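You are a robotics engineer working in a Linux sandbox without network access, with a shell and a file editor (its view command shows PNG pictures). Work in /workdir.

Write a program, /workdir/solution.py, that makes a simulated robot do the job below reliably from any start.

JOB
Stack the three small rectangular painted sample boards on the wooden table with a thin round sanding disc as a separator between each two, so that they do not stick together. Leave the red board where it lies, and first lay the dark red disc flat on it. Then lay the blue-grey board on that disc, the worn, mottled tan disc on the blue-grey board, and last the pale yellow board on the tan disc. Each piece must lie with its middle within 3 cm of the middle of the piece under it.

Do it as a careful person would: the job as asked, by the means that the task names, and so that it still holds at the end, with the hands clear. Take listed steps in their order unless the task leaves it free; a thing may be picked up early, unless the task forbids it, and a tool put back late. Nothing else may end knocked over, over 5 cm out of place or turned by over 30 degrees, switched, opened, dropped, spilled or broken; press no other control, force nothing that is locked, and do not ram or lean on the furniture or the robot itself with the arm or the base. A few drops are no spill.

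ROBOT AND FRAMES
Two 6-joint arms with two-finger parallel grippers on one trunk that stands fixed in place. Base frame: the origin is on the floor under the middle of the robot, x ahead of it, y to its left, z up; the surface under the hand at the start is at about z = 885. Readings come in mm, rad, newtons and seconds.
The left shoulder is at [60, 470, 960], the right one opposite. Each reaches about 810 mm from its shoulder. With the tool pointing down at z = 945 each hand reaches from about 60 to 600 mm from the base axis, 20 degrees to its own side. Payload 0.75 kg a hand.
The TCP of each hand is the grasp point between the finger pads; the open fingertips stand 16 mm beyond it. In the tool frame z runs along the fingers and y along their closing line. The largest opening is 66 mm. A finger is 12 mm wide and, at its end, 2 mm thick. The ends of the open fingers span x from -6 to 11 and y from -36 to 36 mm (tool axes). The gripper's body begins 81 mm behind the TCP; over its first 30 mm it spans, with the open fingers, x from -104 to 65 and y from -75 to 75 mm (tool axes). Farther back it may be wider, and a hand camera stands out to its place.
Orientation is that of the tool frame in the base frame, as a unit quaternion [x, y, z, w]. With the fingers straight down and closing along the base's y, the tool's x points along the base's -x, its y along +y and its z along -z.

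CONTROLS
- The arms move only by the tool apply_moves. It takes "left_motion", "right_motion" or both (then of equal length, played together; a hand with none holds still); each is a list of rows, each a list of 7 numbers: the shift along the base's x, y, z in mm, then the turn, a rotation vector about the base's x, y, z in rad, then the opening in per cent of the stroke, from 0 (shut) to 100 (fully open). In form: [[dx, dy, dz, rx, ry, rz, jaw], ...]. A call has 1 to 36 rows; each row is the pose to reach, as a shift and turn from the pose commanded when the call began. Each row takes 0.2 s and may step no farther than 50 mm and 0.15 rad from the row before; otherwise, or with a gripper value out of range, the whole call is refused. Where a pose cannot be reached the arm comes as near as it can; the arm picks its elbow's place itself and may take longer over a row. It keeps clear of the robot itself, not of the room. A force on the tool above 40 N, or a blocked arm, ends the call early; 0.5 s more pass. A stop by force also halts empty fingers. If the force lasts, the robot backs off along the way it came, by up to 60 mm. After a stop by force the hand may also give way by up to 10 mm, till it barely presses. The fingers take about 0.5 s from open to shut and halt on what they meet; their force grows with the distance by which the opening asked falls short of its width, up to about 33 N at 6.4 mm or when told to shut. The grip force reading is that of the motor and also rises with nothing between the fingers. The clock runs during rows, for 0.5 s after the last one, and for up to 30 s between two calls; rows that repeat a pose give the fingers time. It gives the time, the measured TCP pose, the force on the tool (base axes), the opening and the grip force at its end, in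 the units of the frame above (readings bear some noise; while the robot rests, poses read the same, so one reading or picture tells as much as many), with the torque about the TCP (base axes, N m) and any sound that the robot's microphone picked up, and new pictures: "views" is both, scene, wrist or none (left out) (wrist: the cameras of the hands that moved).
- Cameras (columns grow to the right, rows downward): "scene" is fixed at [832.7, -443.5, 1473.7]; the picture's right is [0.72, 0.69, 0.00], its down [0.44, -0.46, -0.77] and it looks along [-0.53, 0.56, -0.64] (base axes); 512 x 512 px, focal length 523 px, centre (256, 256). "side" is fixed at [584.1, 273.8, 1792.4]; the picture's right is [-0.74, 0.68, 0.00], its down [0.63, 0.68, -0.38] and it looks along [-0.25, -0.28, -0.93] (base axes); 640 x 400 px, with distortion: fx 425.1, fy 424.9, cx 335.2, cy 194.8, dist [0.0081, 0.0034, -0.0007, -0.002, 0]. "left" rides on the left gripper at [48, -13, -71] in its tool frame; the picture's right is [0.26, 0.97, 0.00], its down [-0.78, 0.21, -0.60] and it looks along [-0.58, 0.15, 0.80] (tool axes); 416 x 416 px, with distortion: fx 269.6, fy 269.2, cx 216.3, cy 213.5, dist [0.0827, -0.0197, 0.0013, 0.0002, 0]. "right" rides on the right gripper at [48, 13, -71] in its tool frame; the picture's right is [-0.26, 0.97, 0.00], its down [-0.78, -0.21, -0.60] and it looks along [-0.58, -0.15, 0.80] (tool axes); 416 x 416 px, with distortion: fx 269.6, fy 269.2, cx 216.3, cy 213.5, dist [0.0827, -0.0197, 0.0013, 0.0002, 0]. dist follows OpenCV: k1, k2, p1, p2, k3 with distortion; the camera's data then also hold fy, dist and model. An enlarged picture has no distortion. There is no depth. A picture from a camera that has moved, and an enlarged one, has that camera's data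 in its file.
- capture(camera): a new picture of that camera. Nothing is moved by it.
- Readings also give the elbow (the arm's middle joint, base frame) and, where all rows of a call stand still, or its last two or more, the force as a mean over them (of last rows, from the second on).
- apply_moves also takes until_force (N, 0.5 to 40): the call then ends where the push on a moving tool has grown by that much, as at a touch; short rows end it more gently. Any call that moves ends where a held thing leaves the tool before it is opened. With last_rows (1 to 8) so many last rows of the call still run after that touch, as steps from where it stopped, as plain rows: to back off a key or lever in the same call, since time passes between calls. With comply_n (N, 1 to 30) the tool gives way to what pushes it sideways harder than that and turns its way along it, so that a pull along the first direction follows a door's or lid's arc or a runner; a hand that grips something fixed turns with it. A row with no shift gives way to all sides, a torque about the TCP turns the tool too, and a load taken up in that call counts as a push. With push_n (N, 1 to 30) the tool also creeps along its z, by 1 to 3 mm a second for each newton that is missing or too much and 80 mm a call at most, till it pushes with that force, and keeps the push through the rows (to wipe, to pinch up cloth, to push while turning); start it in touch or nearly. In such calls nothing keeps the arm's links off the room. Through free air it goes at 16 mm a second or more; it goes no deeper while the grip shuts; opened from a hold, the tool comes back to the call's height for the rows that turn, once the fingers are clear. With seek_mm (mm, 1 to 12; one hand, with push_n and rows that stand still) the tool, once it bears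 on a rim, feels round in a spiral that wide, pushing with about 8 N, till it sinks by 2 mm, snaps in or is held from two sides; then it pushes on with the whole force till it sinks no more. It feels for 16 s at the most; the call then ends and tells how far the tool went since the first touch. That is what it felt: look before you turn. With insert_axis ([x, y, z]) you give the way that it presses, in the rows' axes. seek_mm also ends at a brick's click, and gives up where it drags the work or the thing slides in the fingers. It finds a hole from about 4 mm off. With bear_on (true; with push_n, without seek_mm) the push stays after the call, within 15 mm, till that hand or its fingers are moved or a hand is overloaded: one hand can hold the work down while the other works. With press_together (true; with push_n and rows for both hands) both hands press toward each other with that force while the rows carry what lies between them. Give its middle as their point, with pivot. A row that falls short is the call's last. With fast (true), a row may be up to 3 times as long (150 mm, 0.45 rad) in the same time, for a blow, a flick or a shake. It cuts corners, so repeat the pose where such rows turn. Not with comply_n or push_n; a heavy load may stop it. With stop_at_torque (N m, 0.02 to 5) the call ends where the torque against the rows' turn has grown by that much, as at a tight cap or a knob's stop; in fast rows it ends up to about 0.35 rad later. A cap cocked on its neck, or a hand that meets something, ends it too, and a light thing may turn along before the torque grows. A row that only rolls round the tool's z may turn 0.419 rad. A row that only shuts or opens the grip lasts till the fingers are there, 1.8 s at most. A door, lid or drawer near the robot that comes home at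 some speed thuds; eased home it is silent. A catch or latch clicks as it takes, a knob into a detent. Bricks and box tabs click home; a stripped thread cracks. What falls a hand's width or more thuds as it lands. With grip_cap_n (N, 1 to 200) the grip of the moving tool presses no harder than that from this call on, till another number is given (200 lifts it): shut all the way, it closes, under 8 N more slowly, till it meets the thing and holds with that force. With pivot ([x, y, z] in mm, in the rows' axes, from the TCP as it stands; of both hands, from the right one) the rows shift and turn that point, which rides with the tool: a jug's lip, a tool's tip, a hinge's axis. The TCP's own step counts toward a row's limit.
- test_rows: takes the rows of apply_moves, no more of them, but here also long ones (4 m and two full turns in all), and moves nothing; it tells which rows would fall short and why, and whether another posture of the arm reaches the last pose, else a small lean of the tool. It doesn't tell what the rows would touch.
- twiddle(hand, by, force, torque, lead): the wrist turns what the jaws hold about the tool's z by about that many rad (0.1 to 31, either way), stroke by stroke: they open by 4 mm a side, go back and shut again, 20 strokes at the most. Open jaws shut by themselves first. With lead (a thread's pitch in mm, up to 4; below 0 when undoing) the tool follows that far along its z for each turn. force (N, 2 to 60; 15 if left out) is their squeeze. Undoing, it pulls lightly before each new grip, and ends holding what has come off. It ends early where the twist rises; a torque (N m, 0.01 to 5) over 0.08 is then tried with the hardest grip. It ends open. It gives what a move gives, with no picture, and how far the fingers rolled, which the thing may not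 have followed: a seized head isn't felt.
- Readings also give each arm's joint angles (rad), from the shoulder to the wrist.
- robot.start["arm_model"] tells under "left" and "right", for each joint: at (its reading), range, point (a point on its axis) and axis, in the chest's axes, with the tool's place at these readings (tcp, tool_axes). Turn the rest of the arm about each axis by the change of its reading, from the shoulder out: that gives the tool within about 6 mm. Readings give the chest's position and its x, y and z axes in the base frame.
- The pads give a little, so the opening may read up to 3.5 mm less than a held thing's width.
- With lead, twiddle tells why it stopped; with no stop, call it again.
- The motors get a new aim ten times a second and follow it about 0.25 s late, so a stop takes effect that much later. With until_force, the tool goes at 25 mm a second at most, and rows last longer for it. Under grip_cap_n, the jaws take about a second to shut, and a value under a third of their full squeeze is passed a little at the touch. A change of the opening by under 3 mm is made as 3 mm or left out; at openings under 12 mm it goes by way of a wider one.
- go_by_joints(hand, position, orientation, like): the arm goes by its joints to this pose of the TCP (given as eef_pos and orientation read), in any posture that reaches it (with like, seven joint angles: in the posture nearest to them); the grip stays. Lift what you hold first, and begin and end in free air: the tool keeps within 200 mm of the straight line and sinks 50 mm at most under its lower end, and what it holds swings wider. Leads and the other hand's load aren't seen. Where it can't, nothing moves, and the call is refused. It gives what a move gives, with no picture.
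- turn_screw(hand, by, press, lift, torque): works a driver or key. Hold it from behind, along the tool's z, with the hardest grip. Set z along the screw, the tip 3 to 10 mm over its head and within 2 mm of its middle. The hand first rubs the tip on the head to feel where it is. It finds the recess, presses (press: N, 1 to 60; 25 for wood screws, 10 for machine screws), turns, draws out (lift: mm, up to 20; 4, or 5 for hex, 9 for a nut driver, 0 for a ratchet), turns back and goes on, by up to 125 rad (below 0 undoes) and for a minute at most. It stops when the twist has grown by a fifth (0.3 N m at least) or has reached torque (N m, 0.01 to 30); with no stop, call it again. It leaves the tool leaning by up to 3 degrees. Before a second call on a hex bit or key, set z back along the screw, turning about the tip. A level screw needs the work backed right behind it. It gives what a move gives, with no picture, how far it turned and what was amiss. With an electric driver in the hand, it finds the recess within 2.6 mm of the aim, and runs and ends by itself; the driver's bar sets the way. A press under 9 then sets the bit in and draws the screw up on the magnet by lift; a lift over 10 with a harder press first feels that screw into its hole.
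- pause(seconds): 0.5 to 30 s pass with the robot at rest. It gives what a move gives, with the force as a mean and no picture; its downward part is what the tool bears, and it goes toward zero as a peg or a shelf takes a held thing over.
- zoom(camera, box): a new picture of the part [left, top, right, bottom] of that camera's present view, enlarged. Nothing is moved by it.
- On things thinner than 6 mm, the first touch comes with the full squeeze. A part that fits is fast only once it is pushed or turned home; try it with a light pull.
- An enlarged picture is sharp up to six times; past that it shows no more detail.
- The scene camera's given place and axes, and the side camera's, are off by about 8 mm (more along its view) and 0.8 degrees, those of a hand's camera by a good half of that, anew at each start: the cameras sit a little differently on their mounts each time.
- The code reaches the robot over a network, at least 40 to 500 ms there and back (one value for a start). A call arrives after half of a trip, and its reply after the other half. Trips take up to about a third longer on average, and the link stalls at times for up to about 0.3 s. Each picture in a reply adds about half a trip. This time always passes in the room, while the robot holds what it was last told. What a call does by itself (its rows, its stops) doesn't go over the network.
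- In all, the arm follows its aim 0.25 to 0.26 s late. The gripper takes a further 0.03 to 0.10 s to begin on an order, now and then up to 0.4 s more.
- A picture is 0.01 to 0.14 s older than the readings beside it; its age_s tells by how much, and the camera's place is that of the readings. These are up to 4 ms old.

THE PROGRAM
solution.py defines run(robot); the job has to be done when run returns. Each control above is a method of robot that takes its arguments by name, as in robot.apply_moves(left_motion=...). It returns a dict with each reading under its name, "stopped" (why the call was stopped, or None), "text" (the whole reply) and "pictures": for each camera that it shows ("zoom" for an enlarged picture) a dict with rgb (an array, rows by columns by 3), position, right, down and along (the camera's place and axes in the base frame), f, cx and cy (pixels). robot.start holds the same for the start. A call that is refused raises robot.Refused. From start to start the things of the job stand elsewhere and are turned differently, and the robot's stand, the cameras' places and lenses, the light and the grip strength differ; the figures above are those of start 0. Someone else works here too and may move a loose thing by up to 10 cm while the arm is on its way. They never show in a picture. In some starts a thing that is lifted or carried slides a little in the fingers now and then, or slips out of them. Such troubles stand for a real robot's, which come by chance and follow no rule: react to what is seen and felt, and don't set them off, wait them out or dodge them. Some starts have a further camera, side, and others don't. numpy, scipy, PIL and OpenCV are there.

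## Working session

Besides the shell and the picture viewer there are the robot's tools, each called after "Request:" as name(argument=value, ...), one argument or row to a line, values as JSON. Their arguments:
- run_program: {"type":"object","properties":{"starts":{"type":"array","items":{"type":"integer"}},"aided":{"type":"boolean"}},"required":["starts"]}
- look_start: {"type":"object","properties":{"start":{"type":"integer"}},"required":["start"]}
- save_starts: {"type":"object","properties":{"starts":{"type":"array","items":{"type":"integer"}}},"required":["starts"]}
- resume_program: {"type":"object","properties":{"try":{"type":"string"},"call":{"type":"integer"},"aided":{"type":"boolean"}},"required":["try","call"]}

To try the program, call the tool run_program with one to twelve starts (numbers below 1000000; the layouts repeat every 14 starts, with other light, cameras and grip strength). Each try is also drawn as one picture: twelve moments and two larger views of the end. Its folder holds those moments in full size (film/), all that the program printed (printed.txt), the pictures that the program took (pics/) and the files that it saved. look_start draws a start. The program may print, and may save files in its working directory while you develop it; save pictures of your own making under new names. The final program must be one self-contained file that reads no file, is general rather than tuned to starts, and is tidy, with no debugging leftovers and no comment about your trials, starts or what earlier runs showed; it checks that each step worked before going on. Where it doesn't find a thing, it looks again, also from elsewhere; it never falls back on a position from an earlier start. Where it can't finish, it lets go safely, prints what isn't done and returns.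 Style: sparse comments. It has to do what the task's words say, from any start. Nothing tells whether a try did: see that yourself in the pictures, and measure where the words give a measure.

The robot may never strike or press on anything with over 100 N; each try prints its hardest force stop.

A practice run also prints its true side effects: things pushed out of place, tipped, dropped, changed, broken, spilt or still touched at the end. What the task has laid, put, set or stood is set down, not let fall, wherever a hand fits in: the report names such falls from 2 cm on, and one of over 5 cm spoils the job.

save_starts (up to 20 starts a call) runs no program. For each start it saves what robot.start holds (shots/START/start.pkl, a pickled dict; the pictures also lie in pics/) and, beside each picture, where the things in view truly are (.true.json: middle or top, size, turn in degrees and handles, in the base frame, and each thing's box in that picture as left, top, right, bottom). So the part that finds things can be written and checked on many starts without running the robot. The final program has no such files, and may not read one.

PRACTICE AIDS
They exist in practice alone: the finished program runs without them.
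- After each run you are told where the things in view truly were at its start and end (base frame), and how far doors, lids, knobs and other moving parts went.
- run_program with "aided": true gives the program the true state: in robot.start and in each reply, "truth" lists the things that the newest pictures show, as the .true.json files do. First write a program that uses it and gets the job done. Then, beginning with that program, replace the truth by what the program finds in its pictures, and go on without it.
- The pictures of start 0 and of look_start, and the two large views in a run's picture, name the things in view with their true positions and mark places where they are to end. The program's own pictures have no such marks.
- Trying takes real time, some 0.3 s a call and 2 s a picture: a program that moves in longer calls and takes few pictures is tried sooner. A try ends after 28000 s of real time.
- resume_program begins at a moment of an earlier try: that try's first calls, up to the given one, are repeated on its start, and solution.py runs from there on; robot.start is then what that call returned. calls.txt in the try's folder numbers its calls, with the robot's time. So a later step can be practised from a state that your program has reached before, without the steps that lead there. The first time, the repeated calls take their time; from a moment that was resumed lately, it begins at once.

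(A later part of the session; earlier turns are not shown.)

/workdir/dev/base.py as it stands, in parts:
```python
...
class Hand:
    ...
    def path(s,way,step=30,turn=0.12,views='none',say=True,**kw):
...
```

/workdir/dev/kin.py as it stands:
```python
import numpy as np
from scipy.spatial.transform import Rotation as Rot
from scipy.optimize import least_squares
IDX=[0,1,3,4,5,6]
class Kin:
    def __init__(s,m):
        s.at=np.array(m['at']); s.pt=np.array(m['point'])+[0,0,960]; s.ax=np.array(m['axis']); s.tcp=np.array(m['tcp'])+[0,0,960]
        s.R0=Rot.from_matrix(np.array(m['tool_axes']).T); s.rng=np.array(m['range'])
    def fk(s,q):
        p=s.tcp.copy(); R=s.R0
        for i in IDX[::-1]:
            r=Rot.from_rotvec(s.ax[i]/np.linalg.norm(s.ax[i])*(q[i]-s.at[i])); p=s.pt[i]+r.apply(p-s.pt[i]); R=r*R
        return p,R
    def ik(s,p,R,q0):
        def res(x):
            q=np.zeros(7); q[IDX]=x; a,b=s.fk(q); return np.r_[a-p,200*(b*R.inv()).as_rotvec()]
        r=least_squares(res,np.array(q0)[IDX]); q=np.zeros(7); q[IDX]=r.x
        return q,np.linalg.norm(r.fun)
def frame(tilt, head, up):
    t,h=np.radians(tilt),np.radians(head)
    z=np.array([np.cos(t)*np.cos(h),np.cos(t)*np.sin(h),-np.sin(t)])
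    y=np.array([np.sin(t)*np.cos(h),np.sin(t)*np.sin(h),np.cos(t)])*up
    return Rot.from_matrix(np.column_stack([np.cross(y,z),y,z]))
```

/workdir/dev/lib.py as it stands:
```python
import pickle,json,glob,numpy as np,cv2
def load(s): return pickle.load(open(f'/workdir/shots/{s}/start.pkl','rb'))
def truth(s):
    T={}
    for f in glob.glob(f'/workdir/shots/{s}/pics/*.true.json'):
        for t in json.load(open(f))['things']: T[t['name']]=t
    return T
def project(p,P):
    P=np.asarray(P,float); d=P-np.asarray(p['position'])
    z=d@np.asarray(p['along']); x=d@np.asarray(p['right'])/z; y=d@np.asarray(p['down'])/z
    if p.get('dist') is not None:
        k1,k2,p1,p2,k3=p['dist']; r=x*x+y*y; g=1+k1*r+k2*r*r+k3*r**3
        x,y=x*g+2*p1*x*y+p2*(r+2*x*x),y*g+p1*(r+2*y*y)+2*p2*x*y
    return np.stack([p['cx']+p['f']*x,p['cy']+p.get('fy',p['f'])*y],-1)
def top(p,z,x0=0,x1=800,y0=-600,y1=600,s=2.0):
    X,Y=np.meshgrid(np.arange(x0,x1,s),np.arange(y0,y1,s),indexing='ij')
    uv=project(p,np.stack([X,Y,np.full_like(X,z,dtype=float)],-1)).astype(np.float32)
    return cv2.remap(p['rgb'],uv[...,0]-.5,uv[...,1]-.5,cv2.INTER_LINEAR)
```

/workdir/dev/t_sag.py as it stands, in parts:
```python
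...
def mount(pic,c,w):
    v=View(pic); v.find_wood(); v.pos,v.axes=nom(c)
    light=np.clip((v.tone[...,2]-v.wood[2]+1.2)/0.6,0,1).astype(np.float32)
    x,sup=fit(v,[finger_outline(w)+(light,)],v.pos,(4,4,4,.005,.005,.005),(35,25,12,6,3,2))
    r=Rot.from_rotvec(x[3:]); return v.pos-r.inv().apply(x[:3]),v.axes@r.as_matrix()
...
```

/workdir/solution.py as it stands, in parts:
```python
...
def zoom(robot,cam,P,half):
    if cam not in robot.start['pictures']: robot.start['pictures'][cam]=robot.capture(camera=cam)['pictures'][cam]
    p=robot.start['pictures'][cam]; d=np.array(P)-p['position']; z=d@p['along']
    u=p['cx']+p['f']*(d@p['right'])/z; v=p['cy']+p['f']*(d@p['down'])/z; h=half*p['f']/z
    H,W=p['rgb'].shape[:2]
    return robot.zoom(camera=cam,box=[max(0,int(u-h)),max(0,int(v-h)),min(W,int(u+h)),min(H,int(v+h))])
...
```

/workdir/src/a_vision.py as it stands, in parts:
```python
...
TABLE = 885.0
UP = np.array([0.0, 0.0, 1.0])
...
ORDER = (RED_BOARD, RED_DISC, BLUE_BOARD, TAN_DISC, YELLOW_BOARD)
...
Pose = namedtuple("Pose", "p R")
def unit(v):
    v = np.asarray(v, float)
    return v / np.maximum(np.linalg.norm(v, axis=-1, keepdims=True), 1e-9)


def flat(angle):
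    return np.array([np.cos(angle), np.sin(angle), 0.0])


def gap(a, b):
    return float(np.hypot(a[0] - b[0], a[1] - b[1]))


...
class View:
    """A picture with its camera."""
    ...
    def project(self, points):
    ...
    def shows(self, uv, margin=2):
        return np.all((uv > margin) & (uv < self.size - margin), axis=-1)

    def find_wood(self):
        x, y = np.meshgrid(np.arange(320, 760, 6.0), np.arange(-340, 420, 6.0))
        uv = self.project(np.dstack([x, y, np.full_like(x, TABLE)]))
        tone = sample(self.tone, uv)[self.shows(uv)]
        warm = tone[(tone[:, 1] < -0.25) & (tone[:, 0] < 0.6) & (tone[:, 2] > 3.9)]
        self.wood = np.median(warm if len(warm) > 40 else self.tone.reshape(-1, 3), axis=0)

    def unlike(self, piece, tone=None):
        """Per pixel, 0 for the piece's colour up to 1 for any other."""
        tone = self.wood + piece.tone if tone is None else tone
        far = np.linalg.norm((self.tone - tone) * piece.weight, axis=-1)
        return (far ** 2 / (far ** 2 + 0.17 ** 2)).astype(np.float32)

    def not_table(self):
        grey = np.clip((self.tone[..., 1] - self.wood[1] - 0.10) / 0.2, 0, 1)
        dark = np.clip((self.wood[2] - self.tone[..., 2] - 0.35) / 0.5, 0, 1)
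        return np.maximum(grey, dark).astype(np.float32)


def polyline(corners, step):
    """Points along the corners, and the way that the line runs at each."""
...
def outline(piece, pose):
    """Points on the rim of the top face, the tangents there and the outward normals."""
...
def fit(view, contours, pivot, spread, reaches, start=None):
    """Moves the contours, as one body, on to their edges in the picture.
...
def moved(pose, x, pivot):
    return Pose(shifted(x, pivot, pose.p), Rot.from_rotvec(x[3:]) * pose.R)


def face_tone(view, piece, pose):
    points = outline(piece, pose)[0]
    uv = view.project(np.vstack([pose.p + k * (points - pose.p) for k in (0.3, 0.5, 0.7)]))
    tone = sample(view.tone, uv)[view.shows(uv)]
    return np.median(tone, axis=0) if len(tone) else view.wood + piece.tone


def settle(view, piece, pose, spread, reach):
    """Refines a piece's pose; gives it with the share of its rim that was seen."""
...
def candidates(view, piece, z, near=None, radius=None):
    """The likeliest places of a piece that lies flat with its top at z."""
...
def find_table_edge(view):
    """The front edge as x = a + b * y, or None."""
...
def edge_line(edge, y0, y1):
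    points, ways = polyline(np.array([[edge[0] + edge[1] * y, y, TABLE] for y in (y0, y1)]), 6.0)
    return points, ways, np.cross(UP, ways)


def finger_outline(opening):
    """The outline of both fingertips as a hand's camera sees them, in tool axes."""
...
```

```bash
cd /workdir; cat > dev/t_lag.py <<'E'
import sys,glob,pickle; sys.path[:0]=['dev']
from kin import *
np.set_printoptions(precision=0,suppress=True,linewidth=200)
for f in sorted(glob.glob('runs/*/lag.pkl')):
    m,log=pickle.load(open(f,'rb')); K=Kin(m['left']); QC=[];QM=[]
    for cp,cq,q,p,r in log:
        qc,_=K.ik(cp,Rot.from_quat(cq),q); qm,_=K.ik(p,Rot.from_quat(r),q); QC.append(qc[IDX]); QM.append(np.array(q)[IDX])
    QC=np.array(QC)*1000;QM=np.array(QM)*1000; E=QM-QC; D=np.diff(QC,axis=0,prepend=QC[:1]); DM=np.diff(QM,axis=0,prepend=QM[:1])
    print(f,np.abs(qm-q).max())
    for blk in range(3):
        s=slice(24*blk+1,24*blk+24)
        for sg in (1,-1):
            print(blk,sg,[f"{np.mean(E[s,j][DM[s,j]*sg>6]):.0f}~{np.std(E[s,j][DM[s,j]*sg>6]):.0f}" for j in range(6)])
    if 'start0' in f:
        for i in range(1,16): print(D[i],DM[i],E[i],log[i][3]-log[i][0])
E
python3 dev/t_lag.py 2>/dev/null
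```

```text
runs/006_start0/lag.pkl 0.0016815190290249138
0 1 ['-8~1', '-13~2', '-13~4', '28~3', '-4~7', '-45~4']
0 -1 ['-2~1', '32~4', '1~6', '42~3', '2~5', '-30~5']
1 1 ['-8~2', '-40~2', '-8~3', '13~3', '-15~3', '-48~3']
1 -1 ['1~2', '-11~4', '4~3', '21~3', '-5~3', '-38~3']
2 1 ['-9~1', '4~2', '-30~4', '23~3', '28~4', '-29~3']
2 -1 ['-3~1', '46~1', '-17~3', '32~4', '37~1', '-22~5']
[  7.  18.   9. -52.  -7.  50.] [  7.  18.  10. -52.  -8.  51.] [ -9. -13. -10.  43.  -2. -45.] [0. 1. 5.]
[  13.   41.   12. -103.   -5.  100.] [  14.   38.   16. -103.   -9.   99.] [ -8. -16.  -7.  43.  -5. -46.] [-0.  2.  5.]
[-22. -34.   2.  71. -11. -73.] [-15.   2.   0.  61.  -2. -66.] [ -1.  20.  -9.  33.   4. -39.] [ -2.  -0. -12.]
[-23. -31.  -2.  74.  -5. -76.] [-23. -18.   0.  72.  -5. -73.] [ -1.  34.  -7.  31.   3. -36.] [ -2.  -1. -19.]
[ -49.  -53.  -17.  152.   10. -158.] [ -51.  -52.  -16.  153.   10. -159.] [ -3.  34.  -6.  33.   4. -37.] [ -2.  -1. -20.]
[ 20. -11.  35. -71.  -5.  65.] [ 13. -14.  25. -57.  -3.  52.] [ -9.  31. -15.  47.   6. -50.] [  0.  -0. -17.]
[ 19.  -9.  33. -71.  -0.  65.] [ 21. -11.  36. -77.  -7.  68.] [ -8.  30. -12.  41.  -1. -47.] [  1.  -0. -16.]
[  37.  -12.   60. -140.   14.  128.] [  36.  -17.   61. -140.    2.  128.] [ -9.  25. -10.  41. -13. -48.] [  0.  -1. -16.]
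[ -1.  38. -63.  27.   9. -34.] [  2.   0. -42.  11.   8. -14.] [ -6. -13.  11.  25. -14. -28.] [-1.  2. -1.]
[ -1.  39. -66.  27.  11. -35.] [  0.  38. -66.  24.  13. -32.] [ -5. -14.  11.  22. -12. -25.] [-1.  2.  0.]
[  -2.   82. -142.   55.   28.  -73.] [   0.   86. -150.   63.   36.  -80.] [ -4. -10.   3.  29.  -5. -32.] [-2.  1.  1.]
[ -9. -15.  34.  11. -17.   4.] [ -5.   0.  21.   7. -12.   2.] [  0.   5. -10.  25.   1. -34.] [-2. -2. -3.]
[ -9. -14.  33.  11. -18.   3.] [-13.   0.  33.  17. -17.   0.] [ -3.  19. -10.  31.   1. -37.] [ -1.  -1. -12.]
[-20. -26.  62.  22. -35.   2.] [-17. -14.  61.  23. -33.   2.] [ -0.  32. -11.  32.   4. -37.] [ -2.  -2. -18.]
[ 21.  -4. -18.  29.  29. -17.] [14. -5. -2. 26. 17. -7.] [ -7.  30.   5.  29.  -9. -27.] [ -0.   2. -21.]
runs/006_start5/lag.pkl 0.0012544000222007856
0 1 ['-8~2', '-15~2', '-8~6', '26~3', '-4~3', '-38~4']
0 -1 ['-1~1', '32~3', '7~3', '38~3', '-1~6', '-27~6']
1 1 ['-9~3', '-40~4', '-10~2', '11~4', '-13~4', '-46~3']
1 -1 ['-2~2', '-8~3', '9~4', '18~3', '-6~3', '-35~6']
2 1 ['-10~2', '-1~1', '-28~3', '24~3', '25~4', '-28~5']
2 -1 ['-2~1', '43~3', '-8~4', '33~4', '31~5', '-19~4']
```

```bash
cd /workdir
cat > src/b_arm.py <<'E'


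JOINTS = [0, 1, 3, 4, 5, 6]
STROKE = 66.0
TIP = 16.0


class Trouble(Exception):
    """A step did not work."""


def grip_frame(side, tilt, heading):
    """Fingers along heading and tilted down by tilt, one above the other."""
    along = flat(heading) * np.cos(tilt) - UP * np.sin(tilt)
    closing = side * (flat(heading) * np.sin(tilt) + UP * np.cos(tilt))
    return Rot.from_matrix(np.column_stack([np.cross(closing, along), closing, along]))


class Hand:
    """One arm. Its poses are readings plus the error that its camera last showed."""

    def __init__(self, robot, name):
        self.robot, self.name = robot, name
        self.side = 1 if name == "left" else -1
        start = robot.start
        model = start["arm_model"][name]
        origin, chest = np.array(start["chest position"]), np.array(start["chest axes"])
        self.at = np.array(model["at"])[JOINTS]
        self.limits = np.array(model["range"])[JOINTS]
        self.joint_points = origin + np.array(model["point"])[JOINTS] @ chest
        self.joint_axes = unit(np.array(model["axis"])[JOINTS] @ chest)
        self.tool = Pose(origin + np.array(model["tcp"]) @ chest,
                         Rot.from_matrix((np.array(model["tool_axes"]) @ chest).T))
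        self.lead = np.zeros(6)
        self.jaw = 100.0
        self.empty = (0.0, 23.0)
        self.forget_error()
        self.read(start)
        camera = View(start["pictures"][name])
        self.mount = (self.R.inv().apply(camera.pos - self.p), camera.axes @ self.R.as_matrix())
        self.mount_known = False

    def forget_error(self):
        self.error = Pose(np.zeros(3), Rot.identity())

    def read(self, reply):
        self.reading = Pose(np.array(reply[self.name + "_eef_pos"], float),
                            Rot.from_quat(reply[self.name + "_orientation"]))
        self.q = np.array(reply[self.name + "_joint angles"], float)[JOINTS]
        self.width = reply[self.name + "_width"]
        self.squeeze = reply[self.name + "_finger_force"]
        self.force = np.array(reply[self.name + "_wrist_force"], float)

    @property
    def p(self):
        return self.reading.p + self.error.p

    @property
    def R(self):
        return self.error.R * self.reading.R

    def forward(self, q):
        turn, shift, axes, points = np.eye(3), np.zeros(3), [], []
        for axis, point, angle in zip(self.joint_axes, self.joint_points, q - self.at):
            axes.append(turn @ axis)
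            points.append(turn @ point + shift)
            step = cv2.Rodrigues(axes[-1] * angle)[0]
            turn, shift = step @ turn, step @ (shift - points[-1]) + points[-1]
        p = turn @ self.tool.p + shift
        jacobian = np.vstack([np.cross(axes, p - np.array(points)).T, 200 * np.array(axes).T])
        return Pose(p, Rot.from_matrix(turn) * self.tool.R), jacobian

    def inverse(self, goal, q):
        for _ in range(40):
            pose, jacobian = self.forward(q)
            miss = np.r_[goal.p - pose.p, 200 * (goal.R * pose.R.inv()).as_rotvec()]
            if np.linalg.norm(miss) < 0.1:
                break
            step = np.linalg.solve(jacobian.T @ jacobian + 25 * np.eye(6), jacobian.T @ miss)
            q = q + step / max(1, np.abs(step).max() / 0.3)
        return q, np.linalg.norm(miss)

    def reaches(self, p, R):
        """Whether the pose lies well clear of joint limits, a straight elbow and a straight wrist."""
        q, miss = self.inverse(Pose(p, R), np.array([1.1, 0.3, 1.7, -0.7 * self.side, 1.2, 0.0]))
        inside = np.all((q > self.limits[:, 0] + 0.12) & (q < self.limits[:, 1] - 0.12))
        return miss < 1 and inside and q[2] > 0.6 and q[4] > 0.35

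    def rows(self, way, step, turn):
        """Rows through the waypoints (p, R, jaw). Each joint's aim leads it by its friction lag."""
        here = Pose(self.p, self.R)
        model = self.forward(self.q)[0]
        origin = self.forward(self.q + self.lead)[0]
        p0, R0, q, lead = here.p, here.R, self.q, self.lead
        to_reading = self.error.R.inv()
        for p1, R1, jaw in way:
            spin = (R1 * R0.inv()).as_rotvec()
            n = int(max(1, np.ceil(np.linalg.norm(p1 - p0) / step), np.ceil(np.linalg.norm(spin) / turn)))
            for share in np.arange(1, n + 1) / n:
                p, R = p0 + share * (p1 - p0), Rot.from_rotvec(share * spin) * R0
                goal = Pose(model.p + p - here.p, to_reading * R * self.reading.R.inv() * model.R)
                q_next, miss = self.inverse(goal, q)
                if miss > 5:
                    raise Trouble(f"the {self.name} hand cannot reach {np.round(p)}")
                radius = gap(goal.p, self.joint_points[0])
                lag = np.array([3.5, 6 + 0.027 * radius, 7, 4, 3, 4]) / 1000
                lead, q = np.clip(lead + 6 * (q_next - q), -lag, lag), q_next
                aim = self.forward(q + lead)[0]
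                yield [*(aim.p - origin.p), *(aim.R * origin.R.inv()).as_rotvec(), jaw], lead
            p0, R0 = p1, R1

    def play(self, rows, **options):
        motion = [[float(v) for v in row] for row in rows]
        reply = self.robot.apply_moves(**{self.name + "_motion": motion}, views="none", **options)
        self.read(reply)
        self.jaw = motion[-1][6]
        if reply["stopped"]:
            self.lead = np.zeros(6)
            raise Trouble(f"the {self.name} hand was stopped: {reply['stopped']}")

    def follow(self, way, step=24.0, turn=0.08, **options):
        plan = list(self.rows(way, step, turn))
        base = np.zeros(7)
        for first in range(0, len(plan), 36):
            part = plan[first:first + 36]
            back = Rot.from_rotvec(base[3:6]).inv()
            self.lead = part[-1][1]
            self.play([[*(row[:3] - base[:3]), *(Rot.from_rotvec(row[3:6]) * back).as_rotvec(), row[6]]
                       for row, _ in part], **options)
            base = np.array(part[-1][0])

    def go(self, p, R=None, jaw=None, step=24.0, within=None):
        R, jaw = self.R if R is None else R, self.jaw if jaw is None else jaw
        self.follow([(p, R, jaw)], step)
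        for _ in range(3 if within else 0):
            if np.linalg.norm(p - self.p) < within and (R * self.R.inv()).magnitude() < 0.025:
                break
            self.follow([(p, R, jaw)], 8.0)

    def set_jaw(self, *openings):
        self.play([[0, 0, 0, 0, 0, 0, jaw] for jaw in openings])

    def holds(self):
        return self.width > self.empty[0] + 0.35 or self.squeeze > 1.2 * self.empty[1]

    def view(self, picture=None):
        """The hand camera's picture, placed by the hand's pose."""
        if picture is None:
            picture = self.robot.capture(camera=self.name)["pictures"][self.name]
        view = View(picture)
        self.place_camera(view)
        view.find_wood()
        if not self.mount_known and self.width > 60:
            view.pos, view.axes = self.mount
            light = np.clip((view.tone[..., 2] - view.wood[2] + 1.2) / 0.6, 0, 1).astype(np.float32)
            x, support = fit(view, [finger_outline(self.width) + (light,)], view.pos,
                             (4, 4, 4, 0.005, 0.005, 0.005), (35, 25, 12, 6, 3, 2))
            if support[0] > 0.8:
                self.mount = (view.pos - x[:3], view.axes @ Rot.from_rotvec(x[3:]).as_matrix())
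                self.mount_known = True
            self.place_camera(view)
        return view

    def place_camera(self, view):
        view.pos = self.p + self.R.apply(self.mount[0])
        view.axes = self.mount[1] @ self.R.as_matrix().T

    def correct(self, x):
        """Takes in a fit by which the world seemed moved by x about the TCP."""
        back = Rot.from_rotvec(x[3:]).inv()
        self.error = Pose(self.error.p - back.apply(x[:3]), back * self.error.R)


def fit_widely(view, things, others, pivot, spread):
    """Fits pieces and other contours, as one body, from several first guesses."""
    contours = [outline(piece, pose) + (view.unlike(piece),) for piece, pose in things] + others
    shares = np.array([1.0] * len(things) + [0.5] * len(others))
    tries = []
    for start in [np.zeros(3)] + [k * 1.2 * spread[0] * axis for axis in view.axes[:2] for k in (-1, 1)]:
        x, _ = fit(view, contours, pivot, spread, (40, 28, 16, 8), np.r_[start, 0, 0, 0])
        tuned = [outline(piece, pose) + (view.unlike(piece, face_tone(view, piece, moved(pose, x, pivot))),)
                 for piece, pose in things]
        x, support = fit(view, tuned + others, pivot, spread, (12, 7, 4, 2.5, 2), x)
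        tries.append((shares @ support - 0.01 * np.sum((x / spread) ** 2), x, support))
    return max(tries, key=lambda t: t[0])[1:]
E
cat > src/c_job.py <<'E'


OVERHANG = 39.0
DEPTH = 27.0
PRESS_TILT, PICK_TILT, LAY_TILT, LEAVE_TILT = np.radians([65, 27, 30, 45])


def chord(piece, pose, direction):
    """From the middle to the rim along a direction."""
    if piece.round:
        return piece.length / 2
    d = np.abs(unit(pose.R.inv().apply(direction)[:2])) + 1e-6
    return min(piece.length / 2 / d[0], piece.width / 2 / d[1])


def extent(piece, pose, direction):
    return float(((outline(piece, pose)[0] - pose.p) @ direction).max())


def outside(piece, pose, points):
    """How far points lie outside a flat piece (below 0: inside), seen from above."""
    local = ((points - pose.p) @ pose.R.as_matrix())[..., :2]
    if piece.round:
        return np.linalg.norm(local, axis=-1) - piece.length / 2
    d = np.abs(local) - [piece.length / 2, piece.width / 2]
    return np.linalg.norm(np.maximum(d, 0), axis=-1) + np.minimum(d.max(-1), 0)


def on_lower_finger(hand, point, depth, tilt, heading, jaw):
    """The waypoint that puts the lower finger's face, depth behind its tip, at a point."""
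    R = grip_frame(hand.side, tilt, heading)
    half = jaw / 100 * STROKE / 2 + 0.05 * depth
    return point - R.apply([3.6, -hand.side * half, TIP - depth]), R, jaw


class Job:
    def __init__(self, robot):
        self.robot = robot
        self.hands = [Hand(robot, "left"), Hand(robot, "right")]
        self.scene_shift = np.zeros(3)
        self.scene = None
        self.edge = None
        self.poses = {}
        self.stacked = 1

    # Seeing

    def overview(self):
        view = View(self.robot.capture(camera="scene")["pictures"]["scene"])
        view.pos += self.scene_shift
        view.find_wood()
        self.scene = view
        return view

    def close_up(self, *points, margin=115.0):
        scene = self.scene
        uv = scene.project(np.array(points))
        half = margin * scene.focal[0] / ((points[0] - scene.pos) @ scene.axes[2])
        size = min(np.ptp(uv, axis=0).max() + 2 * half, scene.size.min())
        corner = np.clip((uv.min(0) + uv.max(0) - size) / 2, 0, scene.size - size)
        box = [int(v) for v in (*corner, *(corner + size))]
        view = View(self.robot.zoom(camera="scene", box=box)["pictures"]["zoom"])
        view.pos += self.scene_shift
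        view.wood = scene.wood
        return view

    def level(self, count):
        """The height of the top of so many pieces in the stack."""
        return TABLE + sum(piece.thick for piece in ORDER[:count])

    def find(self, view, piece, z=None, near=None, radius=None):
        z = TABLE + piece.thick if z is None else z
        for guess, score in candidates(view, piece, z, near, radius):
            if score < 0.4:
                break
            scale = view.focal[0] / np.linalg.norm(guess.p - view.pos)
            pose, support = settle(view, piece, guess, (6, 6, 0, 0, 0, 0.08), max(5, 6 * scale))
            if score > 0.62 or support > 0.5:
                return pose
        return None

    def survey(self):
        view = self.overview()
        for piece in ORDER[self.stacked:] if self.poses else ORDER:
            pose = self.find(view, piece)
            if pose is None:
                raise Trouble(f"the {piece.name} is not in sight")
            self.poses[piece] = pose
        return view

    def calibrate(self):
        """Brings the fixed camera's idea of the table into line with the sizes and the hands."""
        views = [hand.view(self.robot.start["pictures"][hand.name]) for hand in self.hands]
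        pivots = [hand.p for hand in self.hands]
        for hand in self.hands:
            self.park(hand)
        self.survey()
        view = self.close_up(*(pose.p for pose in self.poses.values()), margin=80)
        free = [settle(view, piece, pose, (15, 15, 15, 0, 0, 0.05), 6)[0] for piece, pose in self.poses.items()]
        self.scene_shift += [0, 0, np.median([pose.p[2] - loose.p[2]
                                              for pose, loose in zip(self.poses.values(), free)])]
        self.scene.pos += self.scene_shift
        view.pos += self.scene_shift
        self.poses = {piece: self.find(view, piece, near=pose.p, radius=40) or pose
                      for piece, pose in self.poses.items()}
        shifts = []
        for view, pivot in zip(views, pivots):
            things = [(piece, pose) for piece, pose in self.poses.items()
                      if view.shows(view.project(pose.p), 30)]
            if things:
                x, support = fit_widely(view, things, [], pivot, (18, 18, 5, 0.04, 0.04, 0.04))
                log("start fit", x[:3], np.degrees(x[3:]), support)
                if sum(support) > 1.0:
                    shifts.append(x[:3] * [1, 1, 0])
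        if shifts:
            self.scene_shift += np.mean(shifts, axis=0)
        self.poses = {}
        self.edge = find_table_edge(self.survey())
        log("shift", self.scene_shift, "edge", self.edge, poses=self.poses)

    def inside_edge(self, point):
        return point[0] - self.edge[0] - self.edge[1] * point[1]

    # Moving

    def park(self, hand):
        hand.forget_error()
        spot = np.array([215.0, 250.0 * hand.side, 1040.0])
        hand.follow([(np.array([*hand.p[:2], max(hand.p[2], 975)]), hand.R, 100),
                     (spot, grip_frame(hand.side, PRESS_TILT, 0), 100)], turn=0.1)

    def pick_heading(self, piece, pose):
        normal = -np.arctan(self.edge[1])
        if piece.round:
            return normal
        x = pose.R.apply([1, 0, 0])
        skew = (np.arctan2(x[1], x[0]) - normal + np.pi / 4) % (np.pi / 2) - np.pi / 4
        return normal + np.clip(skew, -0.25, 0.25)

    def rest_inside(self, piece, pose):
        """How far inside the edge the middle stays when the piece overhangs."""
        return max(21.0, chord(piece, pose, flat(self.pick_heading(piece, pose))) - OVERHANG)

    def slide_route(self, hand, piece):
        pose = self.poses[piece]
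        rim = outline(piece, pose)[0][::2] - pose.p
        others = [(other, where) for other, where in self.poses.items() if other != piece]

        def cost(route):
            path = polyline(np.array([pose.p] + route), 12.0)[0]
            length = np.cumsum(np.linalg.norm(np.diff(path, axis=0, prepend=[pose.p]), axis=1))
            squeeze = 0.0
            for other, where in others:
                now = outside(other, where, pose.p + rim).min()
                room = outside(other, where, path[:, None] + rim).min(axis=1)
                squeeze += np.maximum(np.minimum(20, now + 0.2 * length - 2) - room, 0).sum()
            return length[-1] + 0.35 * abs(hand.side * route[-1][1] - 190) + 12 * squeeze, squeeze

        inside = self.rest_inside(piece, pose)
        goals = [np.array([self.edge[0] + self.edge[1] * y + inside, y, pose.p[2]])
                 for y in hand.side * np.arange(0.0, 301, 15)]
        routes = [[goal] for goal in goals]
        best = min(routes, key=cost)
        if cost(best)[1] > 3:
            vias = [pose.p + r * flat(a) for r in (45, 90, 150) for a in np.arange(0, 6.28, np.pi / 6)]
            routes += [[via, goal] for via in vias for goal in goals[::2]
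                       if self.inside_edge(via) > 40 and -260 < via[1] < 360]
            best = min(routes, key=cost)
        return best

    def press_frame(self, hand, points):
        for tilt, heading in ((65, 0), (58, -15), (52, -25), (48, -10), (75, 15)):
            R = grip_frame(hand.side, np.radians(tilt), hand.side * np.radians(heading))
            if all(hand.reaches(point - R.apply([0, 0, TIP]), R) for point in points):
                return R
        raise Trouble(f"the {hand.name} hand cannot reach {np.round(points[0])}")

    def press(self, hand):
        hand.follow([(hand.p - 9 * UP, hand.R, 0)], 5.0)
        for _ in range(10):
            z = hand.p[2]
            hand.follow([(hand.p - 5 * UP, hand.R, 0)], 5.0)
            log("press", hand.p, hand.force)
            if z - hand.p[2] < 1.5:
                return
        raise Trouble("the fingertips found nothing to press on")

    def slide(self, hand, piece):
        """Presses the shut fingertips on the piece and draws it over the front edge."""
        pose = self.poses[piece]
        route = self.slide_route(hand, piece)
        spot = pose.p + 6 * flat(0)
        R = self.press_frame(hand, [spot] + route)
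        tcp = spot - R.apply([3.6, 0, TIP])
        hand.forget_error()
        hand.follow([(tcp + 70 * UP, R, 100), (tcp + 45 * UP, R, 100)])
        hand.set_jaw(0, 0)
        hand.empty = (hand.width, hand.squeeze)
        hand.go(tcp + 22 * UP, R, within=4)
        now = self.find(self.close_up(pose.p), piece, near=pose.p, radius=25)
        log("hover", hand.p - tcp, "route", route, poses={piece: now})
        if now is None or gap(now.p, pose.p) > 10:
            raise Trouble(f"the {piece.name} has moved")
        self.press(hand)
        hold = now.p - hand.p
        route[-1] = route[-1] + 14 * flat(0)
        for point in route:
            while gap(point, hand.p + hold) > 8:
                way = (point - hold - hand.p) * [1, 1, 0]
                hand.follow([(hand.p + way * min(1, 110 / np.linalg.norm(way)), hand.R, 0)], 14.0, push_n=5)
                log("drag", hand.p, hand.force)
        now = self.find(self.close_up(hand.p + hold), piece, near=hand.p + hold, radius=30)
        log("dragged", hand.p + hold, poses={piece: now})
        if now is None:
            raise Trouble(f"the {piece.name} did not follow the fingertips")
        rest = self.inside_edge(now.p) - self.rest_inside(piece, now)
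        hand.follow([(hand.p - (rest - 4) * flat(0), hand.R, 0)], 6.0)
        log("drag", hand.p, hand.force)
        hand.follow([(hand.p + 12 * UP, hand.R, 0), (hand.p + 55 * UP, hand.R, 0)], 12.0)
        self.poses[piece] = now._replace(p=now.p - rest * flat(0))

    def pick(self, hand, piece):
        """Lifts the overhang on the lower finger, pivoting on the far end, and shuts the jaws."""
        pose = self.poses[piece]
        heading = self.pick_heading(piece, pose)
        ahead = flat(heading)

        def rim(pose):
            return pose.p - chord(piece, pose, ahead) * ahead - piece.thick * UP

        hand.error = Pose(np.array([-3.0, 0, -7]), Rot.from_rotvec(0.05 * np.cross(UP, ahead)))
        p, R, _ = on_lower_finger(hand, rim(pose) - 42 * ahead + 36 * UP, DEPTH, PICK_TILT, heading, 100)
        hand.follow([(p + 30 * UP, R, 100), (p, R, 100)])
        pose = self.find(self.close_up(pose.p), piece, near=pose.p, radius=30)
        log("at edge", pose and self.inside_edge(pose.p), poses={piece: pose})
        if pose is None:
            raise Trouble(f"the {piece.name} is not at the edge")
        self.poses[piece] = pose
        view = hand.view()
        line = edge_line(self.edge, pose.p[1] - 220, pose.p[1] + 220)
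        clear = (outside(piece, pose, line[0]) > 6) & view.shows(view.project(line[0]), -40)
        x, support = fit_widely(view, [(piece, pose)], [tuple(v[clear] for v in line) + (view.not_table(),)],
                                hand.p, (10, 10, 10, 0.05, 0.05, 0.05))
        hand.correct(x)
        log("wrist", hand.error.p, np.degrees(hand.error.R.as_rotvec()), support)
        if support[0] < 0.45:
            raise Trouble(f"the {hand.name} camera does not show the {piece.name}")
        near = rim(pose)
        overhang = -self.inside_edge(near)
        depth = min(DEPTH, (overhang - 9) / np.cos(PICK_TILT))
        if depth < 12:
            raise Trouble(f"the {piece.name} does not overhang enough")

        def under(offset):
            return on_lower_finger(hand, near + offset, depth, PICK_TILT, heading, 100)

        hand.go(*under(-32 * ahead - 2 * UP), step=14, within=3)
        hand.go(*under(-11 * UP), step=8, within=2)
        log("under", hand.p - under(-11 * UP)[0])
        span = chord(piece, pose, ahead) + extent(piece, pose, ahead)
        R = grip_frame(hand.side, PICK_TILT, heading)
        along, normal = R.apply([0, 0, 1]), R.apply([0, hand.side, 0])
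        held = near + span * (ahead - along) + 5 * UP + piece.thick / 2 * normal
        closed = held - R.apply([3.6, 0, TIP - depth])
        hand.follow([under(12 * UP), (closed, R, 100)], 7.0)
        log("lifted", hand.p - closed, truth=piece)
        hand.set_jaw(85, 70, 55, 40, 25, 0, 0)
        log("shut", hand.width, hand.squeeze, hand.empty, truth=piece)
        if not hand.holds():
            raise Trouble(f"the jaws missed the {piece.name}")
        tipped = Rot.from_rotvec(PICK_TILT * np.cross(UP, ahead)) * pose.R
        middle = held + chord(piece, pose, ahead) * along + piece.thick / 2 * normal
        return Pose(R.inv().apply(middle - closed), R.inv() * tipped)

    def see_held(self, hand, piece, grip, view, spread):
        guess = Pose(hand.p + hand.R.apply(grip.p), hand.R * grip.R)
        x, support = fit_widely(view, [(piece, guess)], [], guess.p, spread)
        pose = moved(guess, x, guess.p)
        log("held", x[:3], np.degrees(x[3:]), support, poses={piece: pose})
        return pose if support[0] > 0.45 else None

    def lay(self, hand, piece, grip):
        """Sets the far end on the stack, opens, and lowers the near end on the lower finger."""
        top = self.level(self.stacked)
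        below = ORDER[self.stacked - 1]
        hand.follow([(hand.p + (top - TABLE + 14) * UP + 8 * flat(0), hand.R, 0),
                     (hand.p + (top - TABLE + 20) * UP + 35 * flat(0), hand.R, 0)], 12.0)
        view = self.close_up(hand.p + hand.R.apply(grip.p))
        pose = self.see_held(hand, piece, grip, view, (8, 8, 8, 0.06, 0.06, 0.06))
        if pose is None or not hand.holds():
            raise Trouble(f"the {piece.name} is not in the hand")
        grip = Pose(hand.R.inv().apply(pose.p - hand.p), hand.R.inv() * pose.R)
        target = self.poses[below].p

        def carry_pose(heading, height):
            R = grip_frame(hand.side, LAY_TILT, heading)
            rim = outline(piece, Pose(R.apply(grip.p), R * grip.R))[0]
            reach = extent(piece, Pose(grip.p, grip.R), np.array([0, 0, 1.0]))
            far = target + reach * flat(heading)
            middle = far - reach * np.cos(LAY_TILT) * flat(heading)
            p = middle - R.apply(grip.p)
            p[2] = top + height + piece.thick - rim[:, 2].min()
            return p, R, far

        for heading in -hand.side * np.radians([0, 12, 24, 36, 48]):
            leave = on_lower_finger(hand, target - 62 * flat(heading) + 25 * UP, DEPTH, LEAVE_TILT, heading, 70)
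            if hand.reaches(*carry_pose(heading, 20)[:2]) and hand.reaches(*leave[:2]):
                break
        p, R, far = carry_pose(heading, 24)
        hand.go(p, R, step=18, within=4)
        pose = self.see_held(hand, piece, grip, self.close_up(target + 25 * UP), (6, 6, 6, 0.04, 0.04, 0.04))
        if pose is not None:
            hand.error = hand.error._replace(p=hand.error.p + pose.p - hand.p - hand.R.apply(grip.p))
            grip = grip._replace(R=hand.R.inv() * pose.R)
        p, R, far = carry_pose(heading, 3)
        hand.go(p, R, step=7, within=3)
        log("down", hand.p - p, truth=piece)
        half = chord(piece, grip, np.array([0, 0, 1.0]))
        depth = float(np.clip(TIP - grip.p[2] + half, 8, 45))
        span = half + extent(piece, grip, np.array([0, 0, 1.0]))
        hand.set_jaw(22, 34, 46, 58, 70)
        log("opened", "depth", depth, truth=piece)
        ahead = flat(heading)
        last = np.arcsin((9 + depth * np.sin(LEAVE_TILT)) / span)
        way = [on_lower_finger(hand, far + span * (np.sin(angle) * UP - np.cos(angle) * ahead),
                               depth, tilt, heading, 70)
               for angle, tilt in zip(np.linspace(LAY_TILT - 0.18, last, 4), np.linspace(LAY_TILT, LEAVE_TILT, 4))]
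        hand.follow(way[1:], 6.0, 0.04)
        p, R, _ = way[-1]
        log("low", hand.p - p, truth=piece)
        for back in (12, 24, depth + 14):
            hand.follow([(p - back * ahead, R, 70)], 4.0)
            log("back", hand.p - p, hand.force, truth=piece)
        hand.follow([(p - (depth + 28) * ahead + 14 * UP, R, 70), (p - (depth + 35) * ahead + 60 * UP, R, 70)], 14.0)

    def work(self):
        self.calibrate()
        for piece in ORDER[1:]:
            hand = self.hands[0 if self.poses[piece].p[1] > 40 else 1]
            self.slide(hand, piece)
            self.lay(hand, piece, self.pick(hand, piece))
            self.park(hand)
            target = self.poses[ORDER[self.stacked - 1]].p
            self.stacked += 1
            pose = self.find(self.close_up(target), piece, self.level(self.stacked), target, 50)
            log("laid", pose and pose.p - target, poses={piece: pose})
            self.poses[piece] = pose


def run(robot):
    Job(robot).work()
E
cat > dev/dbg.py <<'E'


# ---- development tail
_R = {}
_NAMES = dict(zip(ORDER, ['brick', 'new', 'slate', 'used', 'straw']))
np.set_printoptions(precision=1, suppress=True, linewidth=220)
def _true(piece):
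    for t in _R.get('truth') or []:
        if t['name'].startswith(_NAMES[piece]): return t
def _fmt(a):
    if isinstance(a, float): return f'{a:.2f}'
    if isinstance(a, (list, tuple)): return '(' + ' '.join(_fmt(v) for v in a) + ')'
    return str(a)
def log(*a, poses=None, truth=None):
    out = f"[{_R['n']} {_R.get('clock', 0):.0f}s] " + ' '.join(_fmt(v) for v in a)
    if truth is not None and _R.get('aided'):
        _R['robot'].capture(camera='scene'); t = _true(truth)
        out += f" TRUE {t and (t['centre'], t['yaw'], t['tilt'])}"
    for piece, pose in (poses or {}).items():
        t = _true(piece)
        if pose is None: out += f' {_NAMES[piece]}=None'; continue
        c = pose.p - pose.R.apply([0, 0, piece.thick / 2]); tilt = np.degrees(np.arccos(min(1, pose.R.apply(UP)[2])))
        out += f" {_NAMES[piece]}={c}" + (f" tilt {tilt:.0f}" if tilt > .5 else '') + (f" err{c - t['centre']} y{t['yaw']:.0f} t{t['tilt']}" if t else '')
    print(out)
class _Spy:
    def __init__(s, r): s._r = r; s.start = r.start; s.Refused = r.Refused
    def __getattr__(s, k):
        f = getattr(s._r, k)
        def g(**kw):
            _R['n'] += 1
            o = f(**kw)
            if o.get('truth') is not None: _R['truth'] = o['truth']
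            if 'clock' in o: _R['clock'] = o['clock']
            if o.get('stopped'): print('STOPPED', o['stopped'])
            for line in o['text'].split('\n'):
                if 'reach' in line or 'sound' in line or 'thud' in line: print('NOTE', _R['n'], line)
            return o
        return g
_run = run
def run(robot):
    _R.update(n=0, robot=_Spy(robot), aided='truth' in robot.start, truth=robot.start.get('truth'))
    _run(_R['robot'])
E
cat > dev/build.sh <<'E'
#!/bin/bash
cd /workdir
cat src/a_vision.py src/b_arm.py src/c_job.py dev/dbg.py > solution.py
python3 -c "import runpy; runpy.run_path('solution.py')"
E
chmod +x dev/build.sh; dev/build.sh; python3 - <<'E'
import sys; sys.path.insert(0,'dev')
from lib import *
import solution as S
class R: start=load(0)
for n in ('left','right'):
    h=S.Hand(R,n); print(h.forward(h.q)[0].p-h.p, h.inverse(S.Pose(np.array([400,45*h.side,950.]),S.grip_frame(h.side,.6,0)),np.array([1.1,0.3,1.7,-0.7*h.side,1.2,0])), h.reaches(np.array([400,45*h.side,950.]),S.grip_frame(h.side,.6,0)))
E
```

```text
[ 0.3 -0.3  0. ] (array([ 1.2,  0.5,  1.6, -1.1,  1. ,  0.2]), np.float64(0.002502484294034943)) True
[ 0.1  0.1 -0.6] (array([ 1.2,  0.5,  1.6, -1.1,  1. ,  0.2]), np.float64(0.0004760592274361706)) True
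```

```bash
cd /workdir; sed -i 's/-0.7 \* self.side, 1.2, 0.0/-0.7, 1.2, 0.0/' src/b_arm.py; dev/build.sh
```

```text
(no output)
```

Request:
run_program(
  starts=[0],
  aided=true,
)

```text
start 0: the program crashed; ended at 193 s after 153 calls; force stops 0; side effects: none; picture: runs/007_start0/film.png
truly, at the start (base frame, mm): new sanding disc middle [383.0, 225.0, 886.0], turned 127.0 degrees; brick sample board middle [448.0, 45.0, 888.0], turned 110.0 degrees; slate sample board middle [557.0, 254.0, 888.0], turned 90.0 degrees; used sanding disc middle [390.0, -120.0, 886.0], turned 90.0 degrees; straw sample board middle [554.0, -136.0, 888.0], turned 90.0 degrees
truly, at the end (base frame, mm): new sanding disc middle [464.0, 48.0, 892.0], turned 130.0 degrees; brick sample board middle [448.0, 45.0, 888.0], turned 110.0 degrees; slate sample board middle [492.0, 42.0, 896.0], turned 88.0 degrees; used sanding disc middle [521.0, 35.0, 900.0], turned 91.0 degrees; straw sample board middle [260.0, -192.0, 888.0], turned 88.0 degrees
 lifted [-0.5 -0.  -0.6] TRUE ([273.0, -176.0, 901.0], 89.0, 14)
[114 144s] shut 0.70 33.50 (0.00 25.40) TRUE ([284.0, -175.0, 919.0], 89.0, 28)
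[117 145s] held [ -0.4   0.4 -10. ] [ 0.8  0.7 -0.4] (0.95) used=[ 312.7 -166.   943.2] tilt 28 err[-7.3 11.  -6.8] y89 t28
[120 151s] held [ 4.3  0.6 -5.8] [ 0.1  2.  -0. ] (0.86) used=[505.8  49.5 953.1] tilt 33 err[-3.2  9.5 -7.9] y91 t33
[121 152s] down [ 0.1 -0.3  2.5] TRUE ([505.0, 36.0, 948.0], 91.0, 32)
[123 155s] opened depth 22.75 TRUE ([521.0, 35.0, 900.0], 91.0, 0)
[125 158s] low [ 0.5 -3.  -4.9] TRUE ([521.0, 35.0, 900.0], 91.0, 0)
[127 159s] back [-10.7   1.2   4.2] [14.2 31.3 -0.1] TRUE ([521.0, 35.0, 900.0], 91.0, 0)
[129 161s] back [-24.6  -0.7   0.4] [13.4 29.4 -0.7] TRUE ([521.0, 35.0, 900.0], 91.0, 0)
[131 163s] back [-36.8   0.3   1.4] [ 9.7 23.6 -1.6] TRUE ([521.0, 35.0, 900.0], 91.0, 0)
[135 169s] laid [28.9 -8.8  2. ] used=[522.3  37.3 900. ] err[ 1.3  2.3 -0. ] y91 t0
[139 175s] hover [ 0.1  1.2 24.7] route ([ 273.1 -180.   891. ]) straw=[ 551.7 -131.8  888. ] err[-2.3  4.2  0. ] y90 t0
[141 177s] press [ 549.6 -127.8  916. ] [4.2 3.9 6.2]
[142 178s] press [ 549.3 -128.   910.7] [5.1 4.9 6.6]
[143 179s] press [ 550.3 -127.   908.7] [5.3 4.2 9.6]
[144 180s] press [ 550.6 -126.9  908.3] [ 5.5  5.5 12.6]
[145 182s] drag [ 461.7 -144.8  908. ] [15.  11.4  9.7]
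[146 184s] drag [ 365.  -159.7  907.4] [15.6 11.6 19.4]
[147 186s] drag [ 291.6 -170.6  907.1] [18.2 14.9 27. ]
[148 186s] dragged [ 292.7 -175.5  889.8] straw=[ 299.7 -172.6  888. ] err[-0.3  8.4 -0. ] y89 t0
[149 188s] drag [ 271.1 -171.2  906.8] [19.2 14.3 27.8]
[152 192s] at edge 9.46 straw=[ 259.1 -182.3  888. ] err[-0.9  9.7 -0. ] y88 t0
[153 192s] wrist [ 4.6 -5.7 -0. ] [-0.6  0.8 -5.8] (0.38 1.00)
Traceback (most recent call last):
  File "solution.py", line 852, in run
    _run(_R['robot'])
    ~~~~^^^^^^^^^^^^^
  File "solution.py", line 810, in run
    Job(robot).work()
    ~~~~~~~~~~~~~~~^^
  File "solution.py", line 800, in work
    self.lay(hand, piece, self.pick(hand, piece))
                          ~~~~~~~~~^^^^^^^^^^^^^
  File "solution.py", line 706, in pick
    raise Trouble(f"the {hand.name} camera does not show the {piece.name}")
<run_path>.Trouble: the right camera does not show the pale yellow board
```

```bash
cd /workdir; cat $(ls -d runs/* | tail -1)/printed.txt | cut -c1-330 | head -70
```

```text
[4 8s] start fit [-4.1  1.9 -4.7] [ 4.4 -3.   1.8] (0.04 0.85 0.91)
[4 8s] start fit [-5.5  6.8 -3.8] [-0.8 -4.2 -0. ] (0.01 0.97 0.95)
[5 8s] shift [-4.8  4.4  4.5] edge (251.83 0.01) brick=[450.2  49.7 888. ] err[2.2 4.7 0. ] y110 t0 new=[387.9 229.2 886. ] err[ 4.9  4.2 -0. ] y127 t0 slate=[562.2 252.7 888. ] err[ 5.2 -1.3  0. ] y90 t0 used=[ 389.9 -114.3  886. ] err[-0.1  5.7  0. ] y90 t0 straw=[ 552.2 -131.7  888. ] err[-1.8  4.3 -0. ] y90 t0
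[9 18s] hover [-1.2 -0.6 24.4] route ([279.2 195.  887. ]) new=[387.9 229.4 886. ] err[4.9 4.4 0. ] y127 t0
[11 20s] press [385.6 224.9 911.3] [2.1 0.3 6.5]
[12 20s] press [385.6 224.8 906.7] [2.1 0.3 7.1]
[13 21s] press [386.2 224.4 903.8] [-0.7 -0.1  9.9]
[14 22s] press [387.1 223.7 903.5] [-2.3  1.4 16.8]
[15 24s] drag [317.1 188.7 904.2] [15.8 -4.2 19.5]
[16 25s] drag [293.7 185.3 904.8] [17.  -8.1 21.9]
[17 25s] dragged [294.5 191.  888.3] new=[295.9 192.1 886. ] err[4.9 6.1 0. ] y127 t0
[18 27s] drag [280.1 184.1 904.9] [17.  -9.2 22.1]
[21 31s] at edge 13.49 new=[267.7 196.5 886. ] err[4.7 7.5 0. ] y128 t1
[22 31s] wrist [ 1.7 22.1 -9.8] [2.1 4.4 1.4] (0.89 1.00)
[24 34s] under [-0.3  1.6 -0.8]
[25 37s] lifted [-1.1 -1.9 -1.6] TRUE ([264.0, 188.0, 900.0], 128.0, 13)
[27 39s] shut 0.70 32.80 (0.00 23.30) TRUE ([275.0, 188.0, 919.0], 126.0, 26)
[30 41s] held [ 0.7  4.9 -6.8] [-0.7 -0.2  0.4] (0.94) new=[311.1 199.1 937.2] tilt 27 err[ 0.1 12.1 -4.8] y126 t26
[33 45s] held [ 2.5 -5.8 -3.8] [-0.5 -0.   0.3] (0.91) new=[460.7  40.6 945.3] tilt 30 err[-3.3 10.6 -7.7] y124 t29
[34 46s] down [ 0.6  1.5 -0.9] TRUE ([467.0, 45.0, 930.0], 126.0, 30)
[36 48s] opened depth 23.34 TRUE ([467.0, 46.0, 913.0], 130.0, 26)
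[38 51s] low [-0.6  0.1  1.8] TRUE ([468.0, 47.0, 892.0], 131.0, 0)
[40 52s] back [-12.7  -0.9  -1.9] [  8.7 -18.4  -4.3] TRUE ([468.0, 47.0, 892.0], 131.0, 0)
[42 54s] back [-23.9  -0.    0. ] [  8.2 -17.7  -3.3] TRUE ([468.0, 47.0, 892.0], 131.0, 0)
[44 55s] back [-37.8   0.9   0.4] [  6.4 -16.9  -5.3] TRUE ([468.0, 47.0, 892.0], 131.0, 0)
[48 61s] laid [19.2  0.9  2. ] new=[469.5  50.6 892. ] err[ 1.5  3.6 -0. ] y131 t0
[52 67s] hover [-0.4 -1.7 23.6] route ([277.7 195.  891. ]) slate=[560.3 255.8 888. ] err[3.3 1.8 0. ] y90 t0
[54 69s] press [561.  246.9 915.1] [ 2.2 -0.9  5.9]
[55 70s] press [560.4 247.5 910.7] [ 2.  -0.9  6.6]
[56 71s] press [560.9 247.2 906.4] [ 3.6 -3.9  9.3]
[57 72s] press [562.  246.5 906. ] [ 4.1 -2.1 13.4]
[58 74s] drag [474.7 223.5 907. ] [15.9 -7.1 11.7]
[59 76s] drag [381.  197.6 907.7] [19.5 -6.4 22.1]
[60 78s] drag [299.6 180.6 908.8] [ 21.6 -11.5  31.1]
[61 79s] drag [288.4 182.  908.7] [ 20.1 -15.1  26.2]
[62 79s] dragged [286.7 191.3 893.7] slate=[289.  194.7 888. ] err[ 8.   6.7 -0. ] y90 t0
[63 80s] drag [281.8 183.2 909. ] [ 20.7 -13.4  27.9]
[66 84s] at edge 5.16 slate=[259.5 207.4 888. ] err[ 4.5  7.4 -0. ] y91 t0
[67 84s] wrist [-0.5 22.4 -9.5] [2.7 3.5 2. ] (0.77 0.89)
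[69 88s] under [-0.4  1.1 -1.2]
[70 90s] lifted [-0.7 -1.7 -1.7] TRUE ([257.0, 199.0, 903.0], 91.0, 14)
[72 94s] shut 4.90 32.70 (0.00 24.20) TRUE ([269.0, 199.0, 919.0], 91.0, 28)
[75 96s] held [ -0.7   7.8 -11.1] [-1.   1.   0.5] (0.95) slate=[300.5 213.1 936.5] tilt 28 err[-3.5 15.1 -7.5] y91 t28
[78 100s] held [ 1.9 -7.5 -1.6] [-1.7 -0.2 -1.6] (0.88) slate=[478.3  41.6 950.2] tilt 31 err[ -4.7  12.6 -10.8] y91 t31
[79 102s] down [1.2 2.  0.6] TRUE ([483.0, 41.0, 944.0], 91.0, 31)
[81 104s] opened depth 22.71 TRUE ([488.0, 41.0, 919.0], 90.0, 31)
[83 107s] low [-2.1  0.9  0.7] TRUE ([492.0, 42.0, 896.0], 88.0, 0)
[85 108s] back [-10.8  -1.1  -0. ] [  8.6 -18.4  -4.5] TRUE ([492.0, 42.0, 896.0], 88.0, 0)
[87 110s] back [-25.    0.3  -0.2] [  9.  -17.1  -4.1] TRUE ([492.0, 42.0, 896.0], 88.0, 0)
[89 111s] back [-36.6  -0.4   0.2] [  9.  -17.3  -4.1] TRUE ([492.0, 42.0, 896.0], 88.0, 0)
[93 116s] laid [23.9 -4.6  6. ] slate=[493.4  46.1 896. ] err[1.4 4.1 0. ] y88 t0
[97 122s] hover [ 0.3 -0.1 22.6] route ([ 274.8 -165.   887. ]) used=[ 389.2 -112.7  886. ] err[-0.8  7.3 -0. ] y90 t0
[99 124s] press [ 390.2 -111.2  911.3] [2.7 4.  7.2]
[100 125s] press [ 389.7 -111.3  905. ] [2.6 2.7 6.5]
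[101 126s] press [ 390.2 -110.9  903.7] [ 1.8  4.  10.9]
[102 128s] drag [ 309.8 -154.   903.5] [11.  13.6 13.2]
[103 129s] drag [ 292.6 -163.3  903.3] [10.7 14.1 16.3]
[104 129s] dragged [ 291.6 -165.1  886.6] used=[ 296.5 -162.6  886. ] err[-1.5  8.4 -0. ] y90 t0
[105 130s] drag [ 276.6 -164.7  903. ] [14.  10.  15.6]
[108 135s] at edge 21.31 used=[ 271.1 -166.9  886. ] err[-0.9  9.1 -0. ] y90 t0
[109 135s] wrist [ 7.4 -7.  -1.1] [-0.6  1.1 -5.3] (0.61 0.96)
[111 138s] under [ 0.4 -0.9 -0.4]
[112 140s] lifted [-0.5 -0.  -0.6] TRUE ([273.0, -176.0, 901.0], 89.0, 14)
[114 144s] shut 0.70 33.50 (0.00 25.40) TRUE ([284.0, -175.0, 919.0], 89.0, 28)
[117 145s] held [ -0.4   0.4 -10. ] [ 0.8  0.7 -0.4] (0.95) used=[ 312.7 -166.   943.2] tilt 28 err[-7.3 11.  -6.8] y89 t28
[120 151s] held [ 4.3  0.6 -5.8] [ 0.1  2.  -0. ] (0.86) used=[505.8  49.5 953.1] tilt 33 err[-3.2  9.5 -7.9] y91 t33
[121 152s] down [ 0.1 -0.3  2.5] TRUE ([505.0, 36.0, 948.0], 91.0, 32)
[123 155s] opened depth 22.75 TRUE ([521.0, 35.0, 900.0], 91.0, 0)
[125 158s] low [ 0.5 -3.  -4.9] TRUE ([521.0, 35.0, 900.0], 91.0, 0)
[127 159s] back [-10.7   1.2   4.2] [14.2 31.3 -0.1] TRUE ([521.0, 35.0, 900.0], 91.0, 0)
```

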